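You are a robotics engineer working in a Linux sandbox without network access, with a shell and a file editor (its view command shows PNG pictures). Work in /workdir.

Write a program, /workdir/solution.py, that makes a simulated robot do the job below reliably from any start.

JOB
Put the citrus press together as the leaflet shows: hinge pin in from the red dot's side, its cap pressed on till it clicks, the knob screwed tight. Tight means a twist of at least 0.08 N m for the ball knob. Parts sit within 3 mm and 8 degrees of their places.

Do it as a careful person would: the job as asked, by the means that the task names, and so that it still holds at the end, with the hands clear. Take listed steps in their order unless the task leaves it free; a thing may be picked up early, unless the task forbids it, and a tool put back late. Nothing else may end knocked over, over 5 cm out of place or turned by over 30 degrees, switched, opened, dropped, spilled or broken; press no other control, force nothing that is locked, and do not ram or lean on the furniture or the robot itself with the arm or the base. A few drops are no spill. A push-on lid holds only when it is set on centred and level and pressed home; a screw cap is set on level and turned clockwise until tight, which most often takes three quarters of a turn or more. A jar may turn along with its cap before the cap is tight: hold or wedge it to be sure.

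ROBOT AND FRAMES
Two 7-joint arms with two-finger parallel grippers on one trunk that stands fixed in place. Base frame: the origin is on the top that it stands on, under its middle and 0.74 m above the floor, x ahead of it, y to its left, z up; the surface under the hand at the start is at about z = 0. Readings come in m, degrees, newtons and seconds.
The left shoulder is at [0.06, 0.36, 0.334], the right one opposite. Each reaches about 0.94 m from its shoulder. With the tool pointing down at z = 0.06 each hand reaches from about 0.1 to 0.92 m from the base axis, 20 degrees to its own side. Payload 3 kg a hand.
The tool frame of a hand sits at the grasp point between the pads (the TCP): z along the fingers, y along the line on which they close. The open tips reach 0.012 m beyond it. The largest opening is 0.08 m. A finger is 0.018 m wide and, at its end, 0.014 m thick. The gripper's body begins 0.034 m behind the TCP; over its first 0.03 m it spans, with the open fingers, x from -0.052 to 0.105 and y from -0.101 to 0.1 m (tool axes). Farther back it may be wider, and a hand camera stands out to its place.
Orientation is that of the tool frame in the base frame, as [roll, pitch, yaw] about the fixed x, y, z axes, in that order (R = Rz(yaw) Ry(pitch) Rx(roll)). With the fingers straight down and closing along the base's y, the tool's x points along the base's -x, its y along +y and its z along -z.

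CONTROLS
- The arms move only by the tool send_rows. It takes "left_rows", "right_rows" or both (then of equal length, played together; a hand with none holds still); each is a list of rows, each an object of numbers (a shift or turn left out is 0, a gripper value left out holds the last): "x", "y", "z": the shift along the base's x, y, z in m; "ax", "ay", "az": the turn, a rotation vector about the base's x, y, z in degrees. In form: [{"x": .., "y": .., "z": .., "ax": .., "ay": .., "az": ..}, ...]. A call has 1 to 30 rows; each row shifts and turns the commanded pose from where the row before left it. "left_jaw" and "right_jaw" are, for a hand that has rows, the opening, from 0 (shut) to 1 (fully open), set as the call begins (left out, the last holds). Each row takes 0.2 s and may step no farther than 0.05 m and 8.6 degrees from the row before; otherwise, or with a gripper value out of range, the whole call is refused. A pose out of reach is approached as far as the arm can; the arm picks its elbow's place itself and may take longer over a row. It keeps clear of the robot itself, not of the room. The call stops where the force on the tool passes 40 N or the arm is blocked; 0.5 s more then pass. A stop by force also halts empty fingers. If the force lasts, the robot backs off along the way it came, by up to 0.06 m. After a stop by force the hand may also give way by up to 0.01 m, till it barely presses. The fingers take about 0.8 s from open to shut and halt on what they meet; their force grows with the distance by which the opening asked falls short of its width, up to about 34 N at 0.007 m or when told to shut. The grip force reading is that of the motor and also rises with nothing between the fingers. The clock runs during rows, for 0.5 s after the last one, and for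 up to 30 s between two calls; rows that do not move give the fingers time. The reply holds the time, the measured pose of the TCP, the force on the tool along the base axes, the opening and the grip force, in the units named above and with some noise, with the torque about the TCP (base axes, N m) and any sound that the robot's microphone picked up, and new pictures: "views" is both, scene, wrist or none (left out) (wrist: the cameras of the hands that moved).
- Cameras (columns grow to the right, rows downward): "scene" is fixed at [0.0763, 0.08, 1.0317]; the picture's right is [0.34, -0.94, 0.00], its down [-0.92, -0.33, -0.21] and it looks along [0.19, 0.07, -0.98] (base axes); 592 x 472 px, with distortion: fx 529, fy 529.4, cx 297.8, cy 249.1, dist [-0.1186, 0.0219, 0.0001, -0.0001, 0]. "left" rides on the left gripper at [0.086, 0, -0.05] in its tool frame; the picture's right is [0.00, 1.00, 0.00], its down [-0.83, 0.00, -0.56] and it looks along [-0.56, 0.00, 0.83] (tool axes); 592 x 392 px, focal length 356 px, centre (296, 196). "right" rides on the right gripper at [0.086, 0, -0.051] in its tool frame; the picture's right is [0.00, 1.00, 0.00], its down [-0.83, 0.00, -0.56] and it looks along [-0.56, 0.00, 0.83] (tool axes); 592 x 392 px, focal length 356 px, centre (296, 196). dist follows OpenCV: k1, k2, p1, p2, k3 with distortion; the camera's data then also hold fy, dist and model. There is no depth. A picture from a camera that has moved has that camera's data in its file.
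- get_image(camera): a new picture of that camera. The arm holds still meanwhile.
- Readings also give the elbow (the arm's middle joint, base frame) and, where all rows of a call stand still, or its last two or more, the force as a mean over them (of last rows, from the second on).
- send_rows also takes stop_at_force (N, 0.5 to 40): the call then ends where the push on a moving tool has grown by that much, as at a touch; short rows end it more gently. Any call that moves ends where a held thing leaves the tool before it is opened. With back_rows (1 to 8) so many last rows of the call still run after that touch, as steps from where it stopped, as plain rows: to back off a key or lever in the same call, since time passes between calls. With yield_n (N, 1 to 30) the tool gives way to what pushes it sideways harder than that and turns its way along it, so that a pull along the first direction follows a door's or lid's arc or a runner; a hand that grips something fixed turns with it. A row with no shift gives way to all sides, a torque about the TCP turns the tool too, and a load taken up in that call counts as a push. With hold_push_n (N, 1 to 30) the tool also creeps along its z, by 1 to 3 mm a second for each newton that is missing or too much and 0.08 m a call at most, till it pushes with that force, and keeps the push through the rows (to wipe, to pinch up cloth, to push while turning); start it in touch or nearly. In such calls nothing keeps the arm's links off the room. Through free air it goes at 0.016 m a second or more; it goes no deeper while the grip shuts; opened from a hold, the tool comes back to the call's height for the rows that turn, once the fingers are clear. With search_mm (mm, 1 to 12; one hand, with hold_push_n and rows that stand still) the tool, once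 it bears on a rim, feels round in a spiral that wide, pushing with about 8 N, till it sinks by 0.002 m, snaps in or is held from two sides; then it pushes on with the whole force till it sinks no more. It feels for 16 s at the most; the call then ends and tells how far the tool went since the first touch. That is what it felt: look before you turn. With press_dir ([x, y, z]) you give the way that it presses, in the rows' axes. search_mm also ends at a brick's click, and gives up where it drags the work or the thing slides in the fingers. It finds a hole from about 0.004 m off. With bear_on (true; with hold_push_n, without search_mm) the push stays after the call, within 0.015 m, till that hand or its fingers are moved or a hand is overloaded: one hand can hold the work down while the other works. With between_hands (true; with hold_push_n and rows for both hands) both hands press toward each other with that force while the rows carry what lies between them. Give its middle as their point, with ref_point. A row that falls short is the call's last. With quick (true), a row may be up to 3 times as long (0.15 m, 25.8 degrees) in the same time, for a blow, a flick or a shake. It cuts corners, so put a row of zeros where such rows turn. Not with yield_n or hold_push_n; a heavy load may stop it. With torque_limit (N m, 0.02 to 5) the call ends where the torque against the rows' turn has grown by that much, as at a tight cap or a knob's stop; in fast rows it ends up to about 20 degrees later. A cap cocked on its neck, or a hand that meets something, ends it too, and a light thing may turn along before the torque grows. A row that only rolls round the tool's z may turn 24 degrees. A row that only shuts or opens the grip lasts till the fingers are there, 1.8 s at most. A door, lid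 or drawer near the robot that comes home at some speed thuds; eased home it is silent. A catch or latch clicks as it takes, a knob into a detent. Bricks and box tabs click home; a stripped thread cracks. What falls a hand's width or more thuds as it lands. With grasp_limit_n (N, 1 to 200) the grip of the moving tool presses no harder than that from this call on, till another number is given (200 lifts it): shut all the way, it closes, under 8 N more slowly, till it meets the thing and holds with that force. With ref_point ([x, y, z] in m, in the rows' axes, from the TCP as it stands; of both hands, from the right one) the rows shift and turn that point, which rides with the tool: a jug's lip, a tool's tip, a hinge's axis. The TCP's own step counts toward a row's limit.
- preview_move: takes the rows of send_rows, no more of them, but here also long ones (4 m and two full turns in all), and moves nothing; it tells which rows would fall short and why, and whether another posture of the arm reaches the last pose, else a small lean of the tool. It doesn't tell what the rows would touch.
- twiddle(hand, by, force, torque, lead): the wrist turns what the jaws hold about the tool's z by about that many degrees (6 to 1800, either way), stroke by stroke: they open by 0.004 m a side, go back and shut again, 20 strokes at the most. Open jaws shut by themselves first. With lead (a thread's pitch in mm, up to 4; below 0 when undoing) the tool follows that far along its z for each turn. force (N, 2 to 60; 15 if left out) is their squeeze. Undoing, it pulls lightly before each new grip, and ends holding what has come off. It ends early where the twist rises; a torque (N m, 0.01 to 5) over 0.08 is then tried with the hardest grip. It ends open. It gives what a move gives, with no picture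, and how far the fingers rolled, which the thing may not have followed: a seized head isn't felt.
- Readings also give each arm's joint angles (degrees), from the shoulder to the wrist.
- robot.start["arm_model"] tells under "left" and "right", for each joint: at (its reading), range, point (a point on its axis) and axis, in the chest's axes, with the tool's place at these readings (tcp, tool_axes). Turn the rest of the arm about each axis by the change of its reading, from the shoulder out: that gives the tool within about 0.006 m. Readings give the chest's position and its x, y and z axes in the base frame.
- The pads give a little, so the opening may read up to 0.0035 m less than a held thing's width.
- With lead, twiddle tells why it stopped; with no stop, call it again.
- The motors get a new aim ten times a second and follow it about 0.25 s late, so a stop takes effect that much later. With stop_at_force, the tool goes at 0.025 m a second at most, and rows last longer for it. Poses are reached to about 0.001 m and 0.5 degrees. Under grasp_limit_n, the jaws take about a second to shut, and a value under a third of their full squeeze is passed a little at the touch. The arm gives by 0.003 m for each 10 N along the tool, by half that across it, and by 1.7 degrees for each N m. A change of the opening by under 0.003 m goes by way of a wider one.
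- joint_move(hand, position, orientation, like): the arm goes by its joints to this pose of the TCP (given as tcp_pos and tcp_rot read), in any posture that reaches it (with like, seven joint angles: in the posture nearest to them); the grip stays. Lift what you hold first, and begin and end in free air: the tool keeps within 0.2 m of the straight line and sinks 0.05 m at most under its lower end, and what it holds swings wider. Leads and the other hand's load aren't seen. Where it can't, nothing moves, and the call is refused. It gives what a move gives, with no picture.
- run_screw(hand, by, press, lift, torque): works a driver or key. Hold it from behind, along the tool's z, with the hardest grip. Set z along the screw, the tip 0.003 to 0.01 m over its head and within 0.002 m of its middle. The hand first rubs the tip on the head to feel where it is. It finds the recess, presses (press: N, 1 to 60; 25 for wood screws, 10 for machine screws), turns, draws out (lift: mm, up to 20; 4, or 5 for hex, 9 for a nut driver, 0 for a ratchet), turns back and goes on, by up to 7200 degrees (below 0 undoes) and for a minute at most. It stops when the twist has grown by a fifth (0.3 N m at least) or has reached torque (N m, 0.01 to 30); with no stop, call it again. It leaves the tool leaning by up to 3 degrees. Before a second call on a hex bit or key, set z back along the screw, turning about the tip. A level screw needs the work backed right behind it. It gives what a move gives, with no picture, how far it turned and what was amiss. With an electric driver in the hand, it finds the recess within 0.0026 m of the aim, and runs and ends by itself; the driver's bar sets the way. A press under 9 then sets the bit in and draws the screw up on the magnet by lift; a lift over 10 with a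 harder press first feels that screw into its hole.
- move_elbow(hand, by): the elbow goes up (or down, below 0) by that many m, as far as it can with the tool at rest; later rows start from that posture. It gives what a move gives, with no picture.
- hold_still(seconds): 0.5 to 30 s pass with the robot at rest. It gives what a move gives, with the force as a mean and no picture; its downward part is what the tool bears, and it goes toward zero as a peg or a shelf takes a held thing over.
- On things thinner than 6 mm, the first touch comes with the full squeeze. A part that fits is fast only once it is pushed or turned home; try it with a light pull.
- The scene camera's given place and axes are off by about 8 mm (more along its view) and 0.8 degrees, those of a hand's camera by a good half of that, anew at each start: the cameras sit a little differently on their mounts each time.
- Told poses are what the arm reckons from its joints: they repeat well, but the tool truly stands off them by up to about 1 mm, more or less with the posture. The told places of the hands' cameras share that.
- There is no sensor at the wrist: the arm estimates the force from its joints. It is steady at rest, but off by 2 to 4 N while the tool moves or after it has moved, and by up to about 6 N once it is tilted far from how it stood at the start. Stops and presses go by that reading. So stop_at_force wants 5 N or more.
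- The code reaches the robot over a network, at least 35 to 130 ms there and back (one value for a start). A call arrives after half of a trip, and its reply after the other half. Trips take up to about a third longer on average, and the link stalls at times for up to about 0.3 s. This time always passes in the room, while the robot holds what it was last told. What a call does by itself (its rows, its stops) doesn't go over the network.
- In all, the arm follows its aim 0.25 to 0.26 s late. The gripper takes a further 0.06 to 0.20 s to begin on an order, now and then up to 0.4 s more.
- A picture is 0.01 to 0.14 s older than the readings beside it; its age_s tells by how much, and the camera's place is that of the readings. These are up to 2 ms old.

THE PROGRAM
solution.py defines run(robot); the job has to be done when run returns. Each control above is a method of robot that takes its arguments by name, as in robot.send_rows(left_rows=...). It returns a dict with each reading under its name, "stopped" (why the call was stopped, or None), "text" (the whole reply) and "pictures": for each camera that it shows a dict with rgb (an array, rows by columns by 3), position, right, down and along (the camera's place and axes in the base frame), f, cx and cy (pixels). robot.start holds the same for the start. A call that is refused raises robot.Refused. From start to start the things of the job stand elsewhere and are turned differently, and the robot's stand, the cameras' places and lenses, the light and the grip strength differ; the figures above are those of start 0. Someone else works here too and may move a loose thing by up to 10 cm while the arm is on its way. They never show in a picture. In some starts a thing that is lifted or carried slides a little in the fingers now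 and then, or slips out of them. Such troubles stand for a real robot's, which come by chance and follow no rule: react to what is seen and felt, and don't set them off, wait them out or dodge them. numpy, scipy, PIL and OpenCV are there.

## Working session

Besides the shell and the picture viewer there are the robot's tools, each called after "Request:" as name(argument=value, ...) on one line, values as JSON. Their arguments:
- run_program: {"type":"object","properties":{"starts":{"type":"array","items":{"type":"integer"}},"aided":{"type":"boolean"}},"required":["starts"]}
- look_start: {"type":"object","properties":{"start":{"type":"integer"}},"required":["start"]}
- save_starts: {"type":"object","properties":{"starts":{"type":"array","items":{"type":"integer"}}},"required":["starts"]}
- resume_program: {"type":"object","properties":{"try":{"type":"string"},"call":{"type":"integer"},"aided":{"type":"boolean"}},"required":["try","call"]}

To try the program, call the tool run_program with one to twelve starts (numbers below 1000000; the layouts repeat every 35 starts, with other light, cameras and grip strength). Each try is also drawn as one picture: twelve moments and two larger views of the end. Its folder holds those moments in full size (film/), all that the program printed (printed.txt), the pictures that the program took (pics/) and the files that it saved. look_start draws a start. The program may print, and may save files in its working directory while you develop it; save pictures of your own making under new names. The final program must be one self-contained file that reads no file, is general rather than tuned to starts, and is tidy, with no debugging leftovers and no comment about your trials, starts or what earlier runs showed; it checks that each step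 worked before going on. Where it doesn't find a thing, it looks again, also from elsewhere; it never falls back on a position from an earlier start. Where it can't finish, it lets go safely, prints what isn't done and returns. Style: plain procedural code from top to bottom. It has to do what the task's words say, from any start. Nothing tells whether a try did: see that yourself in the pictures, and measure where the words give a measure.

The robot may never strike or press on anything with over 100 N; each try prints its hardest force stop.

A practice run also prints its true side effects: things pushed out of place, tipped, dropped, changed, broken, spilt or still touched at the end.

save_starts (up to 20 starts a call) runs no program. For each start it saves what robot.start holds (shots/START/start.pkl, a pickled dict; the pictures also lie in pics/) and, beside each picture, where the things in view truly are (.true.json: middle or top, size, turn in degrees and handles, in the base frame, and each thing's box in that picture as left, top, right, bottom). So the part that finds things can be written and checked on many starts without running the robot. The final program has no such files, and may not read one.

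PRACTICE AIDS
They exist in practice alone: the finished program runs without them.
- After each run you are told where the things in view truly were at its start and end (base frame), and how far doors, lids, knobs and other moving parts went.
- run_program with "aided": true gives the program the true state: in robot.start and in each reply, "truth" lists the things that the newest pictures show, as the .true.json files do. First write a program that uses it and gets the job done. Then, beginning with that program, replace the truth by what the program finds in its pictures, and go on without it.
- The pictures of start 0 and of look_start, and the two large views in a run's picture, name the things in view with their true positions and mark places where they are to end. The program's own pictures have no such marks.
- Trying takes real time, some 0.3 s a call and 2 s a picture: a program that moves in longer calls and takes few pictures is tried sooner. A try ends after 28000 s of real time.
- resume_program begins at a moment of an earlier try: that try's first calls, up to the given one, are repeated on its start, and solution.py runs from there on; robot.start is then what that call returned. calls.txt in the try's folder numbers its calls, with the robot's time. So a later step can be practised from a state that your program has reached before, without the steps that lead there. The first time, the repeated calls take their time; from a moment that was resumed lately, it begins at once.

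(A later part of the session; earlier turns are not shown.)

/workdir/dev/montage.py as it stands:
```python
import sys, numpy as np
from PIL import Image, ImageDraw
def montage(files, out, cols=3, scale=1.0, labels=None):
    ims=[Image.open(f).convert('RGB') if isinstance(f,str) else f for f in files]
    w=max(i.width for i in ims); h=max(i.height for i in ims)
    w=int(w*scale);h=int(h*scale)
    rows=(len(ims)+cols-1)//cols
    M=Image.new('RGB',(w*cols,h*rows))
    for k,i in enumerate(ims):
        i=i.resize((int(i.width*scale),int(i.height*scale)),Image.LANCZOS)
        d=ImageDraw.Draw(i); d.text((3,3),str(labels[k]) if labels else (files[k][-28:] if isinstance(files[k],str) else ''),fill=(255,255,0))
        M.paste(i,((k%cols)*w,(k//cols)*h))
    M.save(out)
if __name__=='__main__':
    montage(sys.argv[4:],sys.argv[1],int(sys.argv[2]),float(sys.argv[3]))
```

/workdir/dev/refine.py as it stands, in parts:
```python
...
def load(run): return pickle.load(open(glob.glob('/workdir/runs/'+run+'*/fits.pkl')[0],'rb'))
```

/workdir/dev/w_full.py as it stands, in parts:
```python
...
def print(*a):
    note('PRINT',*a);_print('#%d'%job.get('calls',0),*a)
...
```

```bash
cd /workdir/runs && cut -c1-260 031_start1/log.txt | sed -n 1,110p
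```

```text
#1 2s regain_free_air/back_out/move r {'right_rows': '8 rows sum [0.0, 0.0, 119.8, 0.0, 0.0, 0.0]'} -> [693.8, -359.9, 360.0] gap 80.2 F [1.4, -0.1, 1.1] 
#2 4s visit/set_out/park/swing l {'like': [-45.0, -20.0, 0.0, 128.0, 0.0, 72.0, -6.0]} -> [377.1, 677.0, 412.7] gap 80.2 F [-1.7, 0.4, 1.0] J [-45.0, -20.0, -0.0, 128.0, 0.0, 72.0, -6.0] 
#3 6s visit/set_out/park/swing l {'like': [-78.0, -5.0, 0.0, 108.0, 0.0, 77.0, 0.0]} -> [171.0, 883.6, 443.3] gap 80.2 F [-0.3, 1.9, 1.3] J [-76.0, -5.0, -2.0, 108.0, -0.0, 77.0, 0.0] 
#4 9s look_down/visit/set_out/swing r {'like': [36.0, -21.0, 6.0, 128.0, 24.0, 99.0, 39.0]} -> [262.7, -60.0, 409.9] gap 80.2 F [0.3, -0.7, 1.0] J [35.0, -20.0, 7.0, 128.0, 24.0, 99.0, 39.0] 
#5 10s look_down/look_down/look r {'right_rows': '2 rows sum [0.0, 0.0, 0.0, 0.0, 0.0, 0.0]', 'views': 'wrist'} -> [261.1, -59.7, 410.0] gap 80.2 F [0.2, -1.2, 0.2] 
#6 12s look_down/visit/set_out/swing r {'like': [53.0, -7.0, -30.0, 113.0, 10.0, 105.0, 24.0]} -> [421.4, -171.1, 410.1] gap 80.2 F [-0.6, -1.1, 0.3] J [50.0, -7.0, -28.0, 113.0, 10.0, 105.0, 24.0] 
#7 13s look_down/look_down/look r {'right_rows': '2 rows sum [0.0, 0.0, 0.0, 0.0, 0.0, 0.0]', 'views': 'wrist'} -> [421.1, -170.7, 410.3] gap 80.2 F [0.0, -1.0, 0.5] 
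#8 15s visit/set_out/park/swing r {'like': [8.0, -15.0, -14.0, 117.0, 5.0, 92.0, 12.0]} -> [482.9, -389.8, 431.6] gap 80.2 F [0.5, 0.6, 0.0] J [7.0, -14.0, -14.0, 117.0, 5.0, 93.0, 12.0] 
#9 18s visit/set_out/park/swing r {'like': [-35.0, -22.0, 0.0, 122.0, 0.0, 80.0, 0.0]} -> [419.5, -611.8, 465.9] gap 80.2 F [0.2, -1.5, 0.1] J [-34.0, -22.0, -1.0, 122.0, -0.0, 80.0, 0.0] 
#10 20s look_down/visit/set_out/swing l {'like': [-29.0, -7.0, -1.0, 111.0, 5.0, 91.0, 9.0]} -> [472.7, 576.0, 416.8] gap 80.2 F [0.1, 2.5, 1.1] J [-30.0, -7.0, -0.0, 111.0, 5.0, 91.0, 9.0] 
#11 22s look_down/visit/set_out/swing l {'like': [18.0, -8.0, -0.0, 115.0, 10.0, 106.0, 18.0]} -> [421.3, 199.0, 410.2] gap 80.2 F [-1.0, 2.3, 1.7] J [15.0, -8.0, 3.0, 114.0, 10.0, 106.0, 18.0] 
#12 23s look_down/look_down/look l {'left_rows': '2 rows sum [0.0, 0.0, 0.0, 0.0, 0.0, 0.0]', 'views': 'wrist'} -> [421.5, 199.5, 410.1] gap 80.2 F [-0.4, 2.2, 1.8] 
#13 25s look_down/visit/set_out/swing l {'like': [19.0, -37.0, 1.0, 140.0, 13.0, 109.0, 21.0]} -> [260.9, 230.5, 409.8] gap 80.2 F [-0.4, 1.5, 1.3] J [19.0, -37.0, 2.0, 140.0, 13.0, 109.0, 20.0] 
#14 26s look_down/look_down/look l {'left_rows': '2 rows sum [0.0, 0.0, 0.0, 0.0, 0.0, 0.0]', 'views': 'wrist'} -> [261.1, 230.3, 409.8] gap 80.2 F [-0.8, 1.3, 1.7] 
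#15 28s look_down/visit/set_out/swing l {'like': [-21.0, -17.0, -4.0, 124.0, -15.0, 104.0, -24.0]} -> [351.8, 560.5, 409.9] gap 80.2 F [-1.3, 0.8, 2.8] J [-20.0, -17.0, -4.0, 124.0, -15.0, 104.0, -24.0] 
#16 29s look_down/look_down/look l {'left_rows': '2 rows sum [0.0, 0.0, 0.0, 0.0, 0.0, 0.0]', 'views': 'wrist'} -> [351.9, 560.1, 410.0] gap 80.2 F [-1.2, 0.8, 2.5] 
  >> find_table [-575.0, 538.0] cpu 0
  >> find_leaflets [[523.0, 239.0, 0.0, 1.0], [520.0, -367.0, 0.0, -1.0]] cpu 11
  >> recognise stand 0.49 [401.0, 198.0, -0.0, -74.0] cpu 1
  >> recognise stand 0.74 [395.0, 193.0, -0.0, -74.0] cpu 1
  >> recognise stand 0.68 [395.0, 192.0, -0.0, -74.0] cpu 1
  >> recognise stand 0.47 [395.0, 194.0, -0.0, -74.0] cpu 1
#17 48s look_at_stand/visit/set_out/swing l {'like': [8.0, -18.0, -5.0, 138.0, -17.0, 79.0, -36.0]} -> [431.9, 395.7, 315.8] gap 80.2 F [0.2, 1.5, 1.3] J [7.0, -18.0, -5.0, 138.0, -17.0, 79.0, -36.0] 
#18 49s look_at_stand/visit/set_out/swing l {'like': [36.0, -19.0, -6.0, 153.0, -18.0, 55.0, -48.0]} -> [395.3, 204.5, 235.2] gap 80.2 F [-1.4, 0.6, 0.2] J [36.0, -19.0, -6.0, 153.0, -18.0, 55.0, -48.0] 
#19 50s calibrate/look_at_stand/look l {'left_rows': '2 rows sum [0.0, 0.0, 0.0, 0.0, 0.0, 0.0]', 'views': 'wrist'} -> [395.4, 204.6, 234.9] gap 80.2 F [-1.2, 0.4, -0.5] 
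#20 53s look_at_stand/visit/set_out/swing l {'like': [15.0, -16.0, 10.0, 149.0, 10.0, 61.0, 18.0]} -> [383.0, 193.0, 234.7] gap 80.2 F [0.0, 2.1, 1.0] J [16.0, -16.0, 9.0, 150.0, 10.0, 61.0, 18.0] 
#21 54s calibrate/look_at_stand/look l {'left_rows': '2 rows sum [0.0, 0.0, 0.0, 0.0, 0.0, 0.0]', 'views': 'wrist'} -> [383.0, 193.0, 234.7] gap 80.2 F [-0.2, 2.3, 0.8] 
#22 56s look_at_stand/visit/set_out/swing l {'like': [-8.0, -27.0, 34.0, 158.0, 41.0, 46.0, 84.0]} -> [395.5, 180.4, 235.1] gap 80.2 F [-1.5, 2.4, 0.4] J [-8.0, -27.0, 34.0, 158.0, 42.0, 46.0, 84.0] 
#23 57s calibrate/look_at_stand/look l {'left_rows': '2 rows sum [0.0, 0.0, 0.0, 0.0, 0.0, 0.0]', 'views': 'wrist'} -> [395.4, 180.3, 235.0] gap 80.2 F [-1.4, 2.6, 0.6] 
   FIT0 calibrate {'lens': [-2.48, -1.16, 1.21, 0.29, -0.05, 0.28], 'stand': [-2.21, 4.39, 0.0, 0.0, -0.0, 0.52]} {'stand': 0.63, 'pad': 0.6}
#24 60s visit/set_out/park/swing l {'like': [-43.0, -16.0, 17.0, 133.0, 21.0, 62.0, 42.0]} -> [502.9, 522.8, 352.1] gap 80.2 F [-1.0, 0.5, -0.5] J [-41.0, -16.0, 16.0, 133.0, 20.0, 61.0, 43.0] 
#25 62s visit/set_out/park/swing l {'like': [-78.0, -5.0, 0.0, 108.0, 0.0, 77.0, 0.0]} -> [169.4, 883.2, 442.4] gap 80.2 F [-0.6, 0.6, 0.4] J [-74.0, -5.0, -4.0, 108.0, 0.0, 77.0, -0.0] 
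#26 64s look_at_stand/visit/set_out/swing r {'like': [-25.0, -25.0, 15.0, 120.0, -10.0, 73.0, -35.0]} -> [513.6, -455.8, 516.2] gap 80.2 F [-0.8, -0.6, 1.7] J [-24.0, -24.0, 15.0, 120.0, -10.0, 74.0, -35.0] 
#27 67s look_at_stand/visit/set_out/swing r {'like': [-13.0, -7.0, 34.0, 115.0, -27.0, 58.0, -112.0]} -> [617.5, -204.3, 442.8] gap 80.2 F [-0.2, -0.5, 1.5] J [-13.0, -7.0, 34.0, 115.0, -27.0, 58.0, -112.0] 
#28 69s look_at_stand/visit/set_out/swing r {'like': [-2.0, 11.0, 53.0, 110.0, -44.0, 43.0, -189.0]} -> [527.8, 113.9, 388.1] gap 80.2 F [0.7, -0.5, 0.8] J [-1.0, 11.0, 52.0, 110.0, -44.0, 43.0, -189.0] 
#29 71s look_at_stand/visit/set_out/swing r {'like': [4.0, 36.0, 60.0, 109.0, -33.0, 42.0, -192.0]} -> [398.4, 208.4, 234.6] gap 80.2 F [-0.5, -0.2, 0.3] J [4.0, 36.0, 60.0, 109.0, -33.0, 42.0, -192.0] 
#30 72s calibrate/look_at_stand/look r {'right_rows': '2 rows sum [0.0, 0.0, 0.0, 0.0, 0.0, 0.0]', 'views': 'wrist'} -> [398.8, 208.2, 234.9] gap 80.2 F [-0.1, -0.7, 0.5] 
#31 74s look_at_stand/visit/set_out/swing r {'like': [14.0, 19.0, 53.0, 107.0, -27.0, 49.0, -131.0]} -> [381.7, 215.7, 333.2] gap 80.2 F [0.7, 0.5, -0.3] J [14.0, 18.0, 52.0, 106.0, -27.0, 49.0, -131.0] 
#32 77s look_at_stand/visit/set_out/swing r {'like': [29.0, 23.0, 33.0, 101.0, -10.0, 58.0, -39.0]} -> [393.0, 201.4, 274.7] gap 80.2 F [0.0, -0.9, 0.4] J [29.0, 23.0, 33.0, 100.0, -10.0, 58.0, -38.0] 
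#33 80s look_at_stand/visit/set_out/swing r {'like': [45.0, 27.0, 13.0, 95.0, 7.0, 67.0, 54.0]} -> [386.9, 196.8, 235.8] gap 80.2 F [0.4, -1.4, 1.7] J [44.0, 28.0, 14.0, 94.0, 7.0, 67.0, 54.0] 
#34 81s calibrate/look_at_stand/look r {'right_rows': '2 rows sum [0.0, 0.0, 0.0, 0.0, 0.0, 0.0]', 'views': 'wrist'} -> [387.0, 196.7, 235.6] gap 80.2 F [0.1, -1.0, 1.4] 
#35 84s look_at_stand/visit/set_out/swing r {'like': [69.0, 29.0, -11.0, 90.0, -3.0, 74.0, -30.0]} -> [398.5, 184.1, 234.9] gap 80.2 F [0.6, 0.0, 1.0] J [69.0, 30.0, -10.0, 90.0, -3.0, 74.0, -30.0] 
#36 85s calibrate/look_at_stand/look r {'right_rows': '2 rows sum [0.0, 0.0, 0.0, 0.0, 0.0, 0.0]', 'views': 'wrist'} -> [398.6, 184.0, 234.9] gap 80.2 F [0.8, 0.2, 0.4] 
   FIT1 calibrate {'lens': [1.44, 1.49, 2.64, 0.13, 0.09, 0.3], 'stand': [-0.12, -0.56, -0.0, -0.0, -0.0, -0.07]} {'stand': 0.66, 'pad': 0.62}
  >> find_table [-580.0, 540.0] cpu 0
  >> find_leaflets [[526.0, 240.0, 0.0, 0.0], [523.0, -354.0, 0.0, -1.0]] cpu 12
  >> recognise stand 0.48 [398.0, 196.0, -0.0, -74.0] cpu 1
  >> recognise stand 0.55 [398.0, 196.0, -0.0, -74.0] cpu 2
  >> recognise stand 0.80 [398.0, 196.0, -0.0, -74.0] cpu 0
  >> recognise stand 0.74 [398.0, 196.0, -0.0, -74.0] cpu 0
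  >> recognise stand 0.52 [398.0, 196.0, -0.0, -74.0] cpu 1
  >> recognise funnel 0.44 [416.0, 327.0, 0.0, -139.0] cpu 1
  >> recognise funnel 0.81 [417.0, 326.0, 0.0, 95.0] cpu 1
  >> recognise funnel 0.79 [417.0, 326.0, 0.0, 95.0] cpu 1
  >> recognise funnel 0.65 [418.0, 327.0, 0.0, 95.0] cpu 1
  >> recognise lever 0.17 [341.0, -209.0, 0.0, 141.0] cpu 1
  >> recognise lever 0.29 [458.0, -394.0, -0.0, -4.0] cpu 1
  >> recognise lever 0.76 [279.0, 390.0, -0.0, 10.0] cpu 2
  >> recognise lever 0.74 [279.0, 390.0, 0.0, 9.0] cpu 2
  >> recognise lever 0.76 [280.0, 391.0, -0.0, 9.0] cpu 1
  >> recognise cup 0.24 [315.0, -223.0, 0.0, 0.0] cpu 0
  >> recognise cup 0.27 [326.0, -232.0, -0.0, 0.0] cpu 0
  >> recognise cup 0.56 [184.0, 392.0, -0.0, 0.0] cpu 0
  >> recognise cup 0.79 [184.0, 392.0, -0.0, 0.0] cpu 0
  >> recognise cup 0.63 [185.0, 394.0, -0.0, 1.0] cpu 0
  >> recognise reamer 0.83 [216.0, 50.0, -0.0, 0.0] cpu 0
  >> recognise reamer 0.34 [216.0, 51.0, -0.0, -0.0] cpu 0
  >> recognise reamer 0.62 [217.0, 49.0, -0.0, 1.0] cpu 0
  >> recognise reamer 0.82 [217.0, 50.0, -0.0, -0.0] cpu 0
  >> recognise knob 0.83 [261.0, 200.0, -0.0, -0.0] cpu 0
  >> recognise knob 0.74 [261.0, 200.0, -0.0, -0.0] cpu 0
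  >> recognise knob 0.87 [262.0, 199.0, -0.0, -0.0] cpu 0
  >> recognise knob 0.86 [262.0, 199.0, -0.0, 0.0] cpu 0
  >> recognise knob 0.79 [263.0, 201.0, -0.0, -0.0] cpu 0
  >> recognise pin 0.78 [363.0, -5.0, 20.0, -68.0] cpu 0
  >> recognise pin 0.75 [363.0, -5.0, 20.0, -68.0] cpu 1
  >> recognise pin 0.80 [364.0, -6.0, 20.0, -68.0] cpu 0
  >> recognise pin 0.17 [353.0, 545.0, 6.0, -171.0] cpu 1
  >> recognise pin 0.35 [473.0, 544.0, 6.0, 12.0] cpu 0
  >> recognise cap 0.86 [344.0, 42.0, 20.0, -68.0] cpu 0
  >> recognise cap 0.82 [344.0, 43.0, 20.0, -68.0] cpu 0
  >> recognise cap 0.87 [345.0, 42.0, 20.0, -68.0] cpu 0
  >> recognise cap 0.77 [345.0, 42.0, 20.0, -68.0] cpu 0
  >> recognise cap 0.23 [434.0, 366.0, 8.0, -153.0] cpu 0
  >> find_clutter [(409, -150, 27.0, 25.0, 25.0), (319, -151, 44.0, 48.0, 44.0), (332, -233, 44.0, 43.0, 43.0), (432, -234, 67.0, 62.0, 130.0), (339, -333, 69.0, 65.0, 130.0), (335, -440, 78.0, 67.0, 130.0), (460, -462, 58.0, 223.0, 130.0), (251, -481, 43.0, 2
== advance cup checkpoint 36
#37 118s visit/set_out/park/swing r {'like': [34.0, 12.0, -7.0, 101.0, -2.0, 76.0, -20.0]} -> [585.4, -93.0, 333.9] gap 80.2 F [0.5, -0.6, 1.0] J [36.0, 12.0, -8.0, 101.0, -1.0, 76.0, -20.0] 
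#38 120s visit/set_out/park/swing r {'like': [-0.0, -5.0, -3.0, 111.0, -1.0, 78.0, -10.0]} -> [576.8, -398.7, 412.8] gap 80.2 F [-0.5, 0.1, -0.5] J [1.0, -5.0, -5.0, 112.0, -1.0, 78.0, -10.0] 
#39 122s visit/set_out/park/swing r {'like': [-35.0, -22.0, 0.0, 122.0, 0.0, 80.0, 0.0]} -> [419.6, -611.4, 464.9] gap 80.2 F [-0.1, 0.2, 1.6] J [-34.0, -22.0, -1.0, 122.0, -1.0, 80.0, 0.0] 
#40 125s look_down/visit/set_out/swing l {'like': [-47.0, -1.0, 17.0, 106.0, 4.0, 92.0, 9.0]} -> [493.4, 595.4, 414.2] gap 80.2 F [-0.8, 1.9, 0.1] J [-46.0, -2.0, 16.0, 106.0, 4.0, 92.0, 9.0] 
#41 127s look_down/visit/set_out/swing l {'like': [-21.0, 3.0, 39.0, 103.0, 9.0, 108.0, 18.0]} -> [480.2, 197.6, 410.4] gap 80.2 F [0.3, 1.7, 1.2] J [-19.0, 2.0, 36.0, 103.0, 9.0, 108.0, 18.0] 
#42 129s look_down/look_down/look l {'left_rows': '2 rows sum [0.0, 0.0, 0.0, 0.0, 0.0, 0.0]', 'views': 'wrist'} -> [479.6, 196.0, 410.4] gap 80.2 F [0.6, 1.5, 1.4] 
  >> recognise stand 0.79 [398.0, 196.0, -0.0, -74.0] cpu 0
  >> recognise funnel 0.87 [417.0, 326.0, 0.0, 95.0] cpu 0
  >> recognise lever 0.74 [279.0, 390.0, -0.0, 10.0] cpu 0
  >> recognise cup 0.36 [453.0, 536.0, 0.0, -0.0] cpu 0
  >> recognise reamer 0.56 [216.0, 50.0, -0.0, 0.0] cpu 0
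  >> recognise knob 0.92 [262.0, 199.0, -0.0, -0.0] cpu 0
  >> recognise pin 0.85 [364.0, -6.0, 20.0, -68.0] cpu 0
  >> recognise cap 0.89 [345.0, 42.0, 20.0, -68.0] cpu 0
#43 131s look_down/visit/set_out/swing l {'like': [-13.0, -19.0, 18.0, 123.0, 3.0, 110.0, 6.0]} -> [385.4, 311.9, 422.2] gap 80.2 F [-0.2, 1.8, 0.9] J [-12.0, -19.0, 18.0, 123.0, 3.0, 110.0, 6.0] 
#44 132s look_down/visit/set_out/swing l {'like': [-6.0, -41.0, 0.0, 142.0, -3.0, 112.0, -6.0]} -> [265.0, 392.1, 410.7] gap 80.2 F [0.2, 2.2, 2.2] J [-6.0, -41.0, 0.0, 142.0, -3.0, 112.0, -6.0] 
#45 134s look_down/look_down/look l {'left_rows': '2 rows sum [0.0, 0.0, 0.0, 0.0, 0.0, 0.0]', 'views': 'wrist'} -> [265.0, 392.1, 410.7] gap 80.2 F [0.0, 2.3, 2.4] 
  >> recognise cup 0.88 [185.0, 392.0, -0.0, -0.0] cpu 0
  >> recognise reamer 0.84 [216.0, 50.0, -0.0, 0.0] cpu 0
  >> plan_next cup right mounts=False cost=5.3 tilt=45 cpu 5
#46 141s fetch/set_out/park/swing l {'like': [-42.0, -23.0, 0.0, 125.0, -2.0, 95.0, -3.0]} -> [332.1, 611.1, 432.4] gap 80.2 F [-0.5, 1.7, -0.7] J [-41.0, -23.0, -1.0, 125.0, -2.0, 95.0, -3.0] 
#47 143s fetch/set_out/park/swing l {'like': [-78.0, -5.0, 0.0, 108.0, 0.0, 77.0, 0.0]} -> [170.8, 883.3, 442.8] gap 80.2 F [-1.9, 0.7, 0.7] J [-75.0, -5.0, -3.0, 108.0, -0.0, 77.0, 0.0] 
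#48 145s advance/fetch/set_out/swing r {'like': [-14.0, -13.0, 31.0, 123.0, -2.0, 50.0, 29.0]} -> [591.2, -196.9, 423.5] gap 80.2 F [0.9, -0.8, 0.4] J [-12.0, -12.0, 29.0, 123.0, -3.0, 51.0, 30.0] 
#49 146s advance/fetch/set_out/swing r {'like': [5.0, 20.0, 42.0, 102.0, -14.0, 51.0, 56.0]} -> [557.7, 96.5, 332.6] gap 80.2 F [0.9, 0.1, 0.6] J [4.0, 20.0, 43.0, 102.0, -14.0, 51.0, 57.0] 
```

View /workdir/runs/031_start0/film.png

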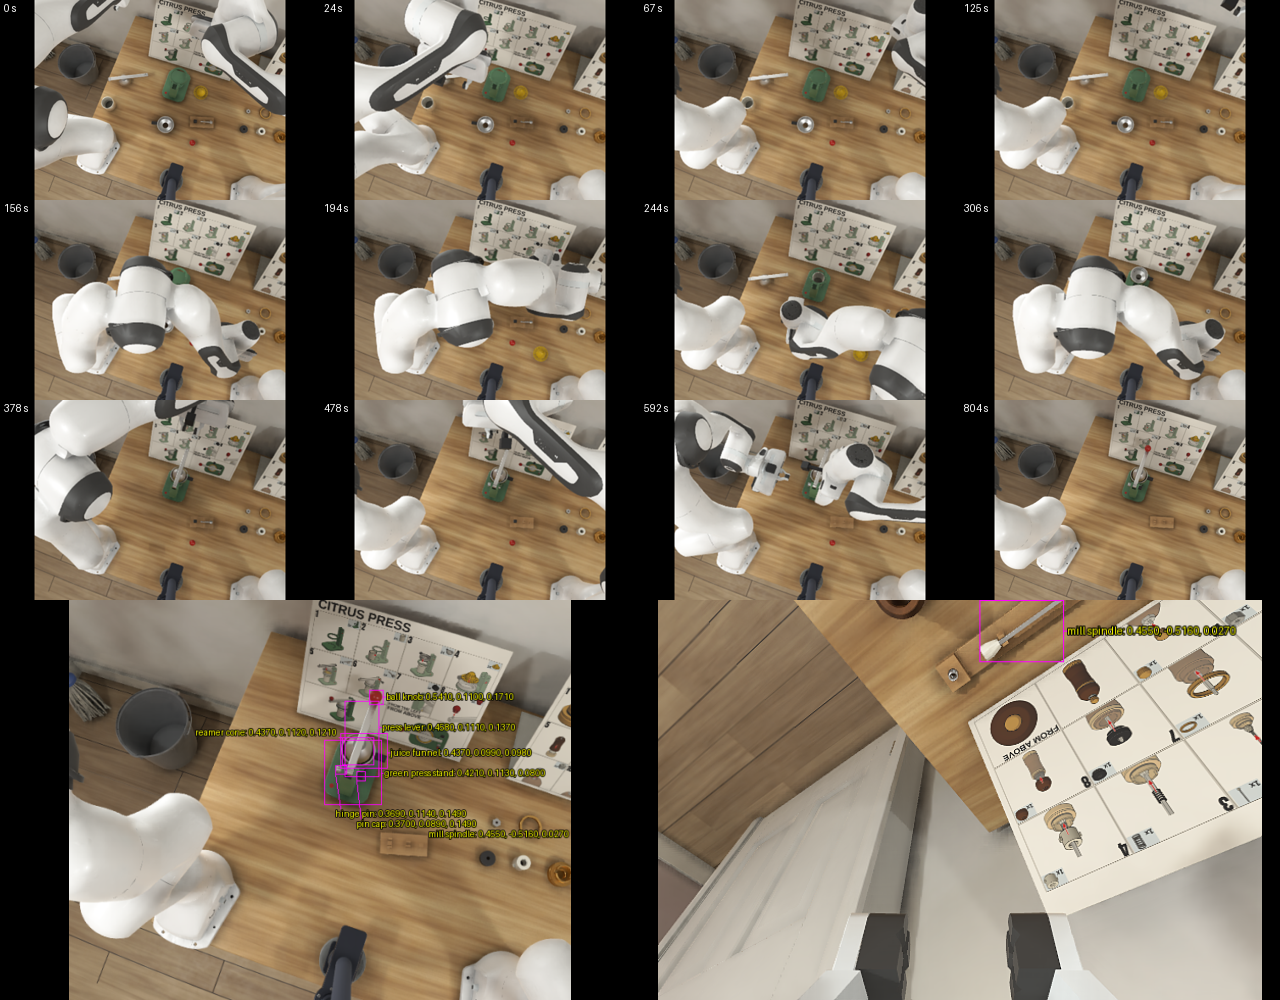

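```bash
cd /workdir/dev && cat > lg.py <<'EOF'
"""lg.py RUN first last [-r]: compact log between call numbers"""
import sys,re,glob
d=glob.glob('/workdir/runs/'+sys.argv[1]+'*')[0] if '_' not in sys.argv[1] else '/workdir/runs/'+sys.argv[1]
a,b=int(sys.argv[2]),int(sys.argv[3]);n=0
for l in open(d+'/log.txt'):
    m=re.match(r'#(\d+)',l)
    if m: n=int(m.group(1))
    if not a<=n<=b: continue
    if 'recognise' in l and '-r' not in sys.argv: continue
    l=re.sub(r"'(left|right)_rows': ","",l);l=l.replace('2 rows sum [0.0, 0.0, 0.0, 0.0, 0.0, 0.0]','still').replace("'",'').replace(' rows sum ','r')
    l=re.sub(r'(?<=\d)\.0(?=[\],])','',l).replace(', ',' ').replace('-0 ','0 ').replace('views: wrist','pic').replace('grasp_limit_n: 200 ','')
    l=re.sub(r'^(#\d+ \d+s) \S*?([a-z_]+/[a-z_]+) ',r'\1 \2 ',l)
    if 'like:' in l and 'REFUSED' not in l: l=re.sub(r'\{like: \[[^\]]*\]\} ','',l);l=re.sub(r'gap \S+ F \[[^\]]*\] ','',l)
    print(l.rstrip()[:330])
EOF
python3 lg.py 031_start1 50 57; grep -A14 '^54\b' ../runs/031_start1/calls.txt | head -3 | cut -c1-400; echo; python3 lg.py 031_start2 44 62
```

```text
#50 148s set_out/swing r -> [398.7 325.9 225.8] J [23 53 52 81 -26 51 84]
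#51 150s set_out/swing r -> [232.2 365 95.6] J [26 77 62 82 -21 44 100]
#52 151s fetch/jaws r {still right_jaw: 0.925} -> [232.6 364.9 95.6] gap 74.1 F [0.6 -1.5 -0.5]
#53 152s fetch/look r {still pic} -> [232.6 364.9 95.6] gap 74.1 F [0.8 -1.4 -0.5]
   FIT2 locate {cup: [-1.11 0.55 0 0 0 -0.85] slack: [0.05 0 -0.05 -0.01 -0.01 -0.01]} {cup: 0.93}
#54 154s fetch/move r {3r[-48.8 28.2 12.7 0 0 -0.9]} -> [200.9 383.1 103.9] gap 74.1 F [0.8 -1.8 -0.6]  right hand out of reach approached as far as the arm can: row 3 (row 3: the arm would meet the robots body; short by 0.019 m and 0.0 degrees)
PRINT Trying again since the right hand fell short.
#55 155s back_out/move r {3r[31.5 -18.3 -8.1 0 0.2 0.4]} -> [231.5 364.4 96.1] gap 74.1 F [-0.4 -2.1 0.6]
== advance cup checkpoint 55
#56 156s park/swing r -> [347 314.6 177.7] J [20 58 56 87 -19 49 92]
#57 158s park/swing r -> [448.2 235.9 265.6] J [15 38 49 92 -16 53 83]
54 153.5 s send_rows
55 154.8 s send_rows
56 156.4 s joint_move

#44 131s set_out/swing l -> [191.2 652.3 410] J [-54 -31 4 138 -24 95 -49]
#45 132s look_down/look l {still pic} -> [191.2 652.4 410] gap 79.9 F [2 -1.5 -1.5]
  >> find_clutter [(289 -30 43 43 43.0) (292 -130 73 69 130.0) (405 -256 61 222 130.0) (288 -239 76 61 130.0) (276 54 56 44 44.0) (381 -36 68 61 130.0) (361 47 27 27 27.0) (282 -350 106 72 130.0) (199 -283 33 26 26.0)] cpu 0
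== advance cup checkpoint 45
#46 136s set_out/swing l -> [342.7 571.9 411.6] J [-26 -19 -2 126 -14 102 -27]
#47 137s set_out/swing l -> [446.9 420 409.9] J [-1 -7 -5 114 -4 108 -6]
#48 138s look_down/look l {still pic} -> [447 419.9 410.1] gap 79.9 F [1 -0.4 -1.6]
#49 140s set_out/swing l -> [341.5 572.1 411.9] J [-26 -19 -2 126 -14 102 -27]
#50 142s set_out/swing l -> [191.4 652.5 410.1] J [-54 -31 4 138 -24 96 -48]
#51 143s look_down/look l {still pic} -> [191.6 652.5 409.9] gap 79.9 F [1.9 -0.1 -0.9]
#52 145s set_out/swing l -> [333.2 413.4 395.2] J [-9 -33 1 139 -3 100 -7]
#53 147s set_out/swing l -> [237 165 410.2] J [33 -36 0 140 18 105 33]
#54 148s look_down/look l {still pic} -> [237 165 410.1] gap 79.9 F [1.5 0.1 -1.2]
  >> plan_next cup left mounts=False cost=5.0 tilt=30 cpu 6
#55 158s set_out/swing l -> [260.6 289.7 208.7] J [-9 -22 38 158 0 83 38]
#56 159s set_out/swing l -> [239.2 285.4 161.4] J [-31 -11 74 158 -11 81 30]
#57 161s set_out/swing l -> [217.5 237.1 139.5] J [-49 -2 107 158 -21 78 21]
#58 163s set_out/swing l -> [204.2 157.2 163.4] J [-69 10 141 158 -33 76 14]
#59 165s set_out/swing l -> [301.6 265.9 198.1] J [-90 35 125 160 -45 85 26]
#60 166s set_out/swing l -> [302.6 382.8 169.1] J [-110 56 108 162 -54 90 38]
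REFUSED advance/fetch/set_out/swing left {like: [-127 80 87 163 -67 98 51]} from [-110 56 108 162 -54 90 38]
PRINT Trying again since joint_move was refused: it found no way there; nothing moved.
== advance cup checkpoint 60
#61 169s set_out/swing l -> [306.7 390.8 213.2] J [-97 32 102 147 -31 101 42]
#62 171s set_out/swing l -> [401.4 374.1 285.1] J [-49 5 61 127 -24 107 21]
```

```bash
cd /workdir/dev && python3 lg.py 031_start6 128 146 -r; echo;  python3 lg.py 031_start7 243 252; echo; python3 lg.py 031_start7 312 331
```

```text
#128 289s fetch/look r {still pic} -> [381.3 344.6 83.5] gap 34.2 F [-0.3 0.2 0.7]
   FIT42 locate {funnel: [0.28 -0.14 0 0 0 0.42] slack: [0 0 0.16 0 0 -0]} {funnel: 0.61}
#129 291s fetch/move r {2r[0.2 0.3 -30.1 0 0 0.4]} -> [380.9 344.7 53.2] gap 34.2 F [1.2 0.9 -0.4]
#130 293s fetch/feel r {7r[0.1 0.2 -24.9 0.1 0 -0.1] stop_at_force: 10} -> [381.2 345.1 28] gap 34.2 F [1.3 1.1 -0.5]
#131 294s fetch/jaws r {still right_jaw: 0.0} -> [381.4 345 28.2] gap 13.4 F [1.1 1 -0.2]
#132 295s fetch/move r {3r[-0.1 0 10.2 0 0 0]} -> [380.9 345.7 39.1] gap 13.4 F [1 -0.1 -0.3]
#133 296s fetch/move r {2r[0.1 -0.2 44.8 0 0.1 0]} -> [381.3 344.5 83.5] gap 13.4 F [0.7 0 -1.9]
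#134 297s look_at_load/look r {still pic} -> [381.4 344.7 83.6] gap 13.4 F [0.1 -0.1 -1.5]
   FIT43 check_grip {funnel: [0.2 0.03 0.49 -0.04 -0.06 0.27]} {funnel: 0.56}
   FIT44 check_grip {funnel: [0.17 0.04 0.55 0.01 0.02 0.29]} {funnel: 0.57}
   FIT45 check_grip {funnel: [0.17 0.04 0.55 0.01 0.02 0.29]} {funnel: 0.57}
#135 300s set_out/swing r -> [353.9 297.1 245] J [31 48 54 79 -46 74 66]
#136 302s set_out/swing r -> [444.2 98.4 366] J [9 44 63 70 -24 112 32]
#137 304s set_out/swing r -> [391.1 -14.8 398.9] J [7 18 66 106 -54 120 20]
REFUSED advance/advance/set_out/swing right {like: [1 -6 73 141 -83 130 10]} from [7 18 66 106 -54 120 20]
PRINT Trying again since joint_move was refused: it found no way there; nothing moved.
== advance funnel checkpoint 137
#138 306s set_out/swing r -> [331.2 24 349.1] J [25 13 37 101 -14 108 35]
#139 307s set_out/swing r -> [315.7 119.6 409.8] J [40 10 12 96 25 96 51]
#140 308s look_down/look r {still pic} -> [315.7 119.5 409.9] gap 13.4 F [-0.7 0.7 -0.3]
  >> recognise stand 0.38 [234 120 0 -81] cpu 1
#141 312s set_out/swing r -> [261.4 -61.1 410.6] J [35 -21 7 128 24 99 39]
#142 313s look_down/look r {still pic} -> [261.6 -60.7 410.5] gap 13.4 F [0.5 0.6 -1.7]
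  >> recognise stand 0.07 [234 120 0 -81] cpu 1
#143 316s set_out/swing r -> [421.3 -170.3 409.9] J [50 -7 -28 113 10 105 24]
#144 317s look_down/look r {still pic} -> [421 -170 410.1] gap 13.4 F [-0.1 0.6 -1.3]
  >> recognise stand 0.20 [234 120 0 -81] cpu 1
#145 320s set_out/swing r -> [446.9 19 412.5] J [43 11 -6 91 17 101 45]
#146 321s set_out/swing r -> [419.7 189.2 410.5] J [37 30 15 68 23 97 66]

#243 485s fetch/feel r {7r[-0.1 -0.1 -25.1 -0.1 0 0.1] stop_at_force: 10} -> [372.3 -40.3 28] gap 30.4 F [1.6 -0.8 1.8]
#244 486s fetch/jaws r {still right_jaw: 0.0} -> [372.9 -39.9 29.2] gap 15.4 F [2.3 -0.3 5]
#245 487s fetch/move r {3r[0 0 10 0 -0.1 0]} -> [371.6 -40.3 37.3] gap 15.4 F [0.8 -1.4 -0.1]
#246 488s fetch/move r {2r[0.2 0 45.2 0 0 -0.1]} -> [372 -40.8 83.1] gap 15.4 F [1.8 -0.3 -0.2]
#247 489s look_at_load/look r {still pic} -> [372 -40.6 82.8] gap 15.4 F [1.9 -0.4 -0.1]
   FIT109 check_grip {cap: [-0.23 0 -0.34 0 0.04 -0]} {cap: 0.69}
   FIT110 check_grip {cap: [-0.04 -0.05 -0.65 0.04 1.66 -0.13]} {cap: 0.72}
   FIT111 check_grip {cap: [-0.04 -0.05 -0.64 0.04 1.65 -0.13]} {cap: 0.73}
#248 492s set_out/swing r -> [325 -110.7 108.2] J [19 1 26 156 -18 33 -64]
#249 494s set_out/swing r -> [295.4 -144.3 77.3] J [-13 6 58 160 -44 35 -128]
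REFUSED advance/advance/set_out/swing right {like: [-47 13 90 163 -72 39 -190]} from [-13 6 58 160 -44 35 -128]
PRINT Trying again since joint_move was refused: it found no way there; nothing moved.
== advance cap checkpoint 249
#250 496s set_out/swing r -> [407.5 -85.8 216.5] J [-1 -5 48 142 -32 53 -84]
#251 498s set_out/swing r -> [457 -6.4 311] J [19 9 25 108 -5 81 -21]
#252 501s set_out/swing r -> [452.1 80.1 409.9] J [40 23 0 75 22 107 42]

#312 601s press_together/shift_both l {2r[-0.1 -1.3 0 0 0 0] 2r[0.1 1.2 0 0 0 0]} -> [424.5 108.3 156] gap 15.4 F [1.1 8.9 0.2] R [420.2 34.9 147.8] [1.8 -5.9 2.3]
#313 602s press_together/shift_both l {2r[-0.1 -1.3 0 0 0 0] 2r[0.1 1.2 0 0 0 0]} -> [424.3 107.3 155.5] gap 15.4 F [1 10 1.7] R [420.3 34.8 147.7] [0.1 -10.8 4.3]  heard: snap
#314 603s press_together/shift_both l {2r[0.2 2.9 0 0 0 0] 2r[-0.3 -5.3 0 0 0 0]} -> [424.2 107.2 155.5] gap 15.4 F [1.5 1.4 1.3] R [420 34.4 147.7] [3.2 2.1 1.8]
  >> press_together True snap cpu 0
#315 605s back_out/move r {7r[-4.8 -80 19.2 0 0 0]} -> [414.5 -46 167.3] gap 0.0 F [2.7 3.7 1.9]
#316 607s let_go/jaws l {still left_jaw: 0.34500000000000003} -> [424.3 107.1 155.5] gap 27.5 F [1.3 1.3 0.5]
#317 609s back_out/move l {10r[0.3 1.7 86.9 -0.2 -0.1 -0.1]} -> [424.8 108.5 243.4] gap 27.5 F [-1 -0.3 -0.2]
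#318 610s shows_in_place/look l {still pic} -> [424.9 108.6 243.2] gap 27.5 F [-1.3 -0.3 -0.1]
   FIT136 check_stand {slack: [-0.03 0 0.13 0.03 0 0.01] stand: [0.3 0.18 0 0 0 0.22] funnel: [0.2 -0.53 -0.01 0.05 0.01 2.81] reamer: [-0.03 -0.07 0 0 0 0] lever: [-0.31 -0.89 -0.12 0.06 -0.23 0.24] pin: [-0.5 -0.01 0 0 0 -0.02] cap: [-0.22 -0.02 0 0 -0.02 -0.01]} {stand: 0.9 cup: 0 funnel: 0.53 reamer: 0.21 lever: 0.67 pin: 0.
  >> shows_in_place cap True [[0.1 0.3 -0] [-0.1 0.1 -0]] cpu 1
== advance knob checkpoint 318
#319 613s park/swing r -> [473.1 -99.2 306.6] J [-15 -13 31 144 81 63 -117]
#320 615s park/swing r -> [518.5 -326.7 374.4] J [-24 -17 14 133 40 71 -58]
#321 617s park/swing r -> [418.8 -611.8 465.6] J [-34 -22 -1 122 0 80 0]
#322 618s set_out/swing l -> [428.3 45.5 339.7] J [-7 -7 38 123 28 76 59]
#323 620s set_out/swing l -> [452.4 80 410.1] J [4 6 25 99 14 105 30]
#324 621s look_down/look l {still pic} -> [452.4 80 410] gap 27.5 F [2 0.1 0.8]
#325 623s set_out/swing l -> [316.3 120 430.7] J [22 -20 11 123 16 106 34]
#326 625s set_out/swing l -> [191.5 181.6 410.1] J [41 -46 -5 147 17 106 39]
#327 626s look_down/look l {still pic} -> [191.7 181.4 409.9] gap 27.5 F [1.6 0.6 -0.8]
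  >> plan_next knob right mounts=True cost=4.4 tilt=0 cpu 1
#328 629s park/swing l -> [378 329.2 430.1] J [1 -32 -3 134 12 96 26]
#329 631s park/swing l -> [398.5 619 440.9] J [-38 -18 -3 121 6 86 13]
#330 633s park/swing l -> [171.1 883.7 443.1] J [-75 -5 -3 108 0 77 0]
PRINT Trying again since no free way for the right arm.
== advance knob checkpoint 330
#331 639s set_out/swing l -> [365.1 723 553.8] J [-56 -18 6 107 0 85 14]
```

```bash
cd /workdir/dev && python3 lg.py 031_start3 146 153; echo ...; python3 lg.py 031_start3 183 213 -r
```

```text
#146 310s look_down/look l {still pic} -> [393.7 268 410] gap 25.5 F [1.6 -0.3 -2]
  >> plan_next lever left mounts=True cost=8.2 tilt=-30 cpu 0
#147 314s set_out/swing l -> [447.2 315.8 268.1] J [4 -3 -1 129 6 86 -89]
#148 317s set_out/swing l -> [448.4 385.8 135.9] J [18 10 -21 136 2 64 -185]
#149 318s fetch/jaws l {still left_jaw: 0.45} -> [448.4 385.7 136] gap 35.4 F [1.6 -1.2 -1.8]
#150 319s fetch/look l {still pic} -> [448.5 385.6 136] gap 35.4 F [1.5 -1.2 -1.6]
   FIT60 locate {lever: [-0.12 0.3 0 0 0 -0.28] slack: [0.07 0 0.11 -0.01 0 0]} {lever: 0.58}
#151 321s fetch/move l {4r[-75 -0.2 -29.4 0 0 -0.3]} -> [373.6 385.2 106.3] gap 35.4 F [1 -0.6 -1.6]
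#152 322s fetch/look l {still pic} -> [373.6 385.2 106.3] gap 35.4 F [1.6 -1.2 -0.6]
   FIT61 locate {lever: [5.33 2.8 0 0 0 2.91] slack: [0.01 0.01 0 0 0 0]} {lever: 0.17}
PRINT Trying again since the lever is not where it was.
#153 324s back_out/move l {7r[75.1 0.2 29.4 0 0 0.3]} -> [448.6 385.9 135.5] gap 35.4 F [0.3 0.2 -1.4]
== advance lever checkpoint 153
...
#183 376s set_out/swing l -> [393.6 268.6 410.3] J [1 -16 9 122 8 107 9]
#184 378s look_down/look l {still pic} -> [393.6 268.6 410.2] gap 27.6 F [0.5 -0.5 -2.1]
  >> recognise stand 0.88 [312 268 -1 101] cpu 0
  >> recognise knob 0.94 [476 211 0 -0] cpu 0
  >> recognise pin 0.79 [318 48 20 -69] cpu 0
  >> recognise cap 0.91 [300 96 20 -69] cpu 0
  >> plan_next pin left mounts=True cost=8.2 tilt=30 cpu 1
#185 381s set_out/swing l -> [414.5 135.7 258] J [22 3 11 124 0 85 0]
#186 382s set_out/swing l -> [330.8 12.4 94.9] J [54 21 1 127 -9 62 -8]
#187 384s fetch/jaws l {still left_jaw: 0.375} -> [330.8 12.6 95.1] gap 29.7 F [0.7 -0.4 -1.5]
#188 385s fetch/look l {still pic} -> [330.8 12.6 95.1] gap 29.7 F [0.7 -0.5 -1.4]
   FIT80 locate {pin: [0.46 0.31 0 0 0 1.22] slack: [0.01 0 -0.02 0 0 -0]} {pin: 0.77}
#189 386s fetch/move l {1r[-2.2 8.6 -13.3 0 0 1.2]} -> [328.4 21.5 81.3] gap 29.7 F [1 -0.7 -0.8]
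#190 387s fetch/look l {still pic} -> [328.5 21.5 81.6] gap 29.7 F [0.6 -0.8 0.1]
   FIT81 locate {pin: [0.04 -0.14 0 0 0 -0.11] slack: [0 0 -0.01 0 0 0]} {pin: 0.79}
#191 388s fetch/move l {2r[-0.1 -0.2 -29.9 0 0 0]} -> [328.5 21.6 52] gap 29.7 F [0.5 -0.4 -0.4]
#192 390s fetch/feel l {7r[0 -0.1 -25.1 0 0 0] stop_at_force: 10} -> [328.5 21.4 27] gap 29.7 F [0 -1.1 -0.9]
#193 391s fetch/jaws l {still left_jaw: 0.0} -> [328.5 21.4 26.9] gap 15.0 F [0 -1.3 -0.8]
#194 392s fetch/move l {2r[0 -0.1 9.9 0 0 0]} -> [328.5 21.4 36.9] gap 15.0 F [0.2 -0.7 -2.6]
#195 393s fetch/move l {2r[0 -0.1 44.9 0 0 0]} -> [328.2 21 81] gap 16.1 F [1.5 0.3 -1.8]
#196 394s look_at_load/look l {still pic} -> [328.3 20.9 81] gap 0.0 F [0.8 0.8 -1] stopped in row 2 (left hand): the held thing left the tool; the commanded pose is now the measured one stopped in row 2 (left hand): the held thing left the tool; the commanded pose is now the measured one
PRINT Trying again since the pin does not sit in the fingers as it should.
#197 396s regain_free_air/jaws l {still left_jaw: 0.375} -> [328.3 20.8 81] gap 29.9 F [0.7 0.6 -0.9]
== advance pin checkpoint 197
#198 398s set_out/swing l -> [415.3 139.4 250] J [29 3 3 125 0 83 1]
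#199 400s set_out/swing l -> [393 268.1 410.3] J [2 -16 9 122 8 107 9]
#200 402s look_down/look l {still pic} -> [393.4 268.6 410] gap 29.9 F [0.6 -0.8 -0.9]
  >> recognise stand 0.88 [312 268 -1 101] cpu 0
  >> recognise knob 0.93 [476 211 0 -0] cpu 0
  >> recognise pin 0.62 [330 16 20 -70] cpu 0
  >> recognise cap 0.92 [300 96 20 -69] cpu 0
#201 404s set_out/swing l -> [424.1 152.4 413.3] J [32 -5 -10 111 15 106 21]
#202 406s set_out/swing l -> [411 15.4 410.2] J [66 6 -32 100 22 104 34]
#203 407s look_down/look l {still pic} -> [411.1 15.8 410.3] gap 29.9 F [1.6 -0.4 -1.2]
  >> recognise pin 0.79 [331 13 20 -69] cpu 0
  >> plan_next pin left mounts=False cost=6.4 tilt=15 cpu 5
#204 414s set_out/swing l -> [336.9 -3.2 99.7] J [47 16 7 135 -8 44 -9]
#205 415s fetch/jaws l {still left_jaw: 0.375} -> [337.1 -3.1 100.1] gap 29.9 F [0.9 0.6 -0.9]
#206 416s fetch/look l {still pic} -> [337.1 -3.1 100.1] gap 29.9 F [1.1 0.4 -1]
   FIT82 locate {pin: [-2.57 -5.76 0 0 0 -5.24] slack: [0 -0.01 0 0 0 0]} {pin: 0.38}
#207 417s fetch/move l {1r[-5.3 -9 -18.8 0 0 -5.3]} -> [331.1 -12.3 81.5] gap 29.9 F [-0.2 0.5 0.7]
#208 418s fetch/look l {still pic} -> [331.2 -12 81.6] gap 29.9 F [-0.3 1.5 -0.2]
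   FIT83 locate {pin: [0.21 1.39 0 0 0 -7.63] slack: [-0.01 0 0.02 0 0 0]} {pin: 0.39}
#209 419s fetch/move l {2r[-1.9 -0.5 -30.1 0 0 -7.5]} -> [329.7 -12.6 51.4] gap 29.9 F [0.2 0.5 -0.5]
#210 421s fetch/feel l {7r[0 0 -25.1 0 0 -0.1] stop_at_force: 10} -> [330.1 -12.6 25.8] gap 29.9 F [0.7 -0.7 -1.2]
#211 423s fetch/jaws l {still left_jaw: 0.0} -> [330.3 -13.4 27.7] gap 0.0 F [0.6 -0.6 4.1]
#212 425s fetch/jaws l {still left_jaw: 0.375} -> [330.3 -13.4 27.9] gap 29.9 F [0.1 0.1 -1.1]
PRINT Trying again since the fingers missed the pin.
#213 427s back_out/move l {8r[7.3 9.6 74 0.1 -0.1 12.8]} -> [337.2 -2.7 99.7] gap 29.9 F [1 0.5 -1.3]
== advance pin checkpoint 213
```

```bash
cd /workdir/dev && ls ../runs/031_start3 ../runs/031_start3/pics | head -30; python3 showfit.py 031_start3 1 60 61 81 82 83 && python3 - <<'EOF'
import pickle
from PIL import Image
V=pickle.load(open('/workdir/runs/031_start3/views.pkl','rb'));print([c for c,_ in V])
EOF
```

```text
../runs/031_start3:
calls.txt
cp_102.pkl
cp_141.pkl
cp_153.pkl
cp_181.pkl
cp_197.pkl
cp_213.pkl
cp_235.pkl
cp_254.pkl
cp_270.pkl
cp_273.pkl
cp_275.pkl
cp_277.pkl
cp_279.pkl
cp_47.pkl
cp_76.pkl
film
film.png
fits.pkl
log.txt
pics
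printed.txt
solution.py
views.pkl

../runs/031_start3/pics:
000_left.json
000_left.png
000_right.json
[7, 9, 14, 16, 18, 47, 49, 78, 105, 146, 156, 184, 200, 203, 216, 219, 240, 242, 257, 259, 273, 275, 277, 279, 281]
```

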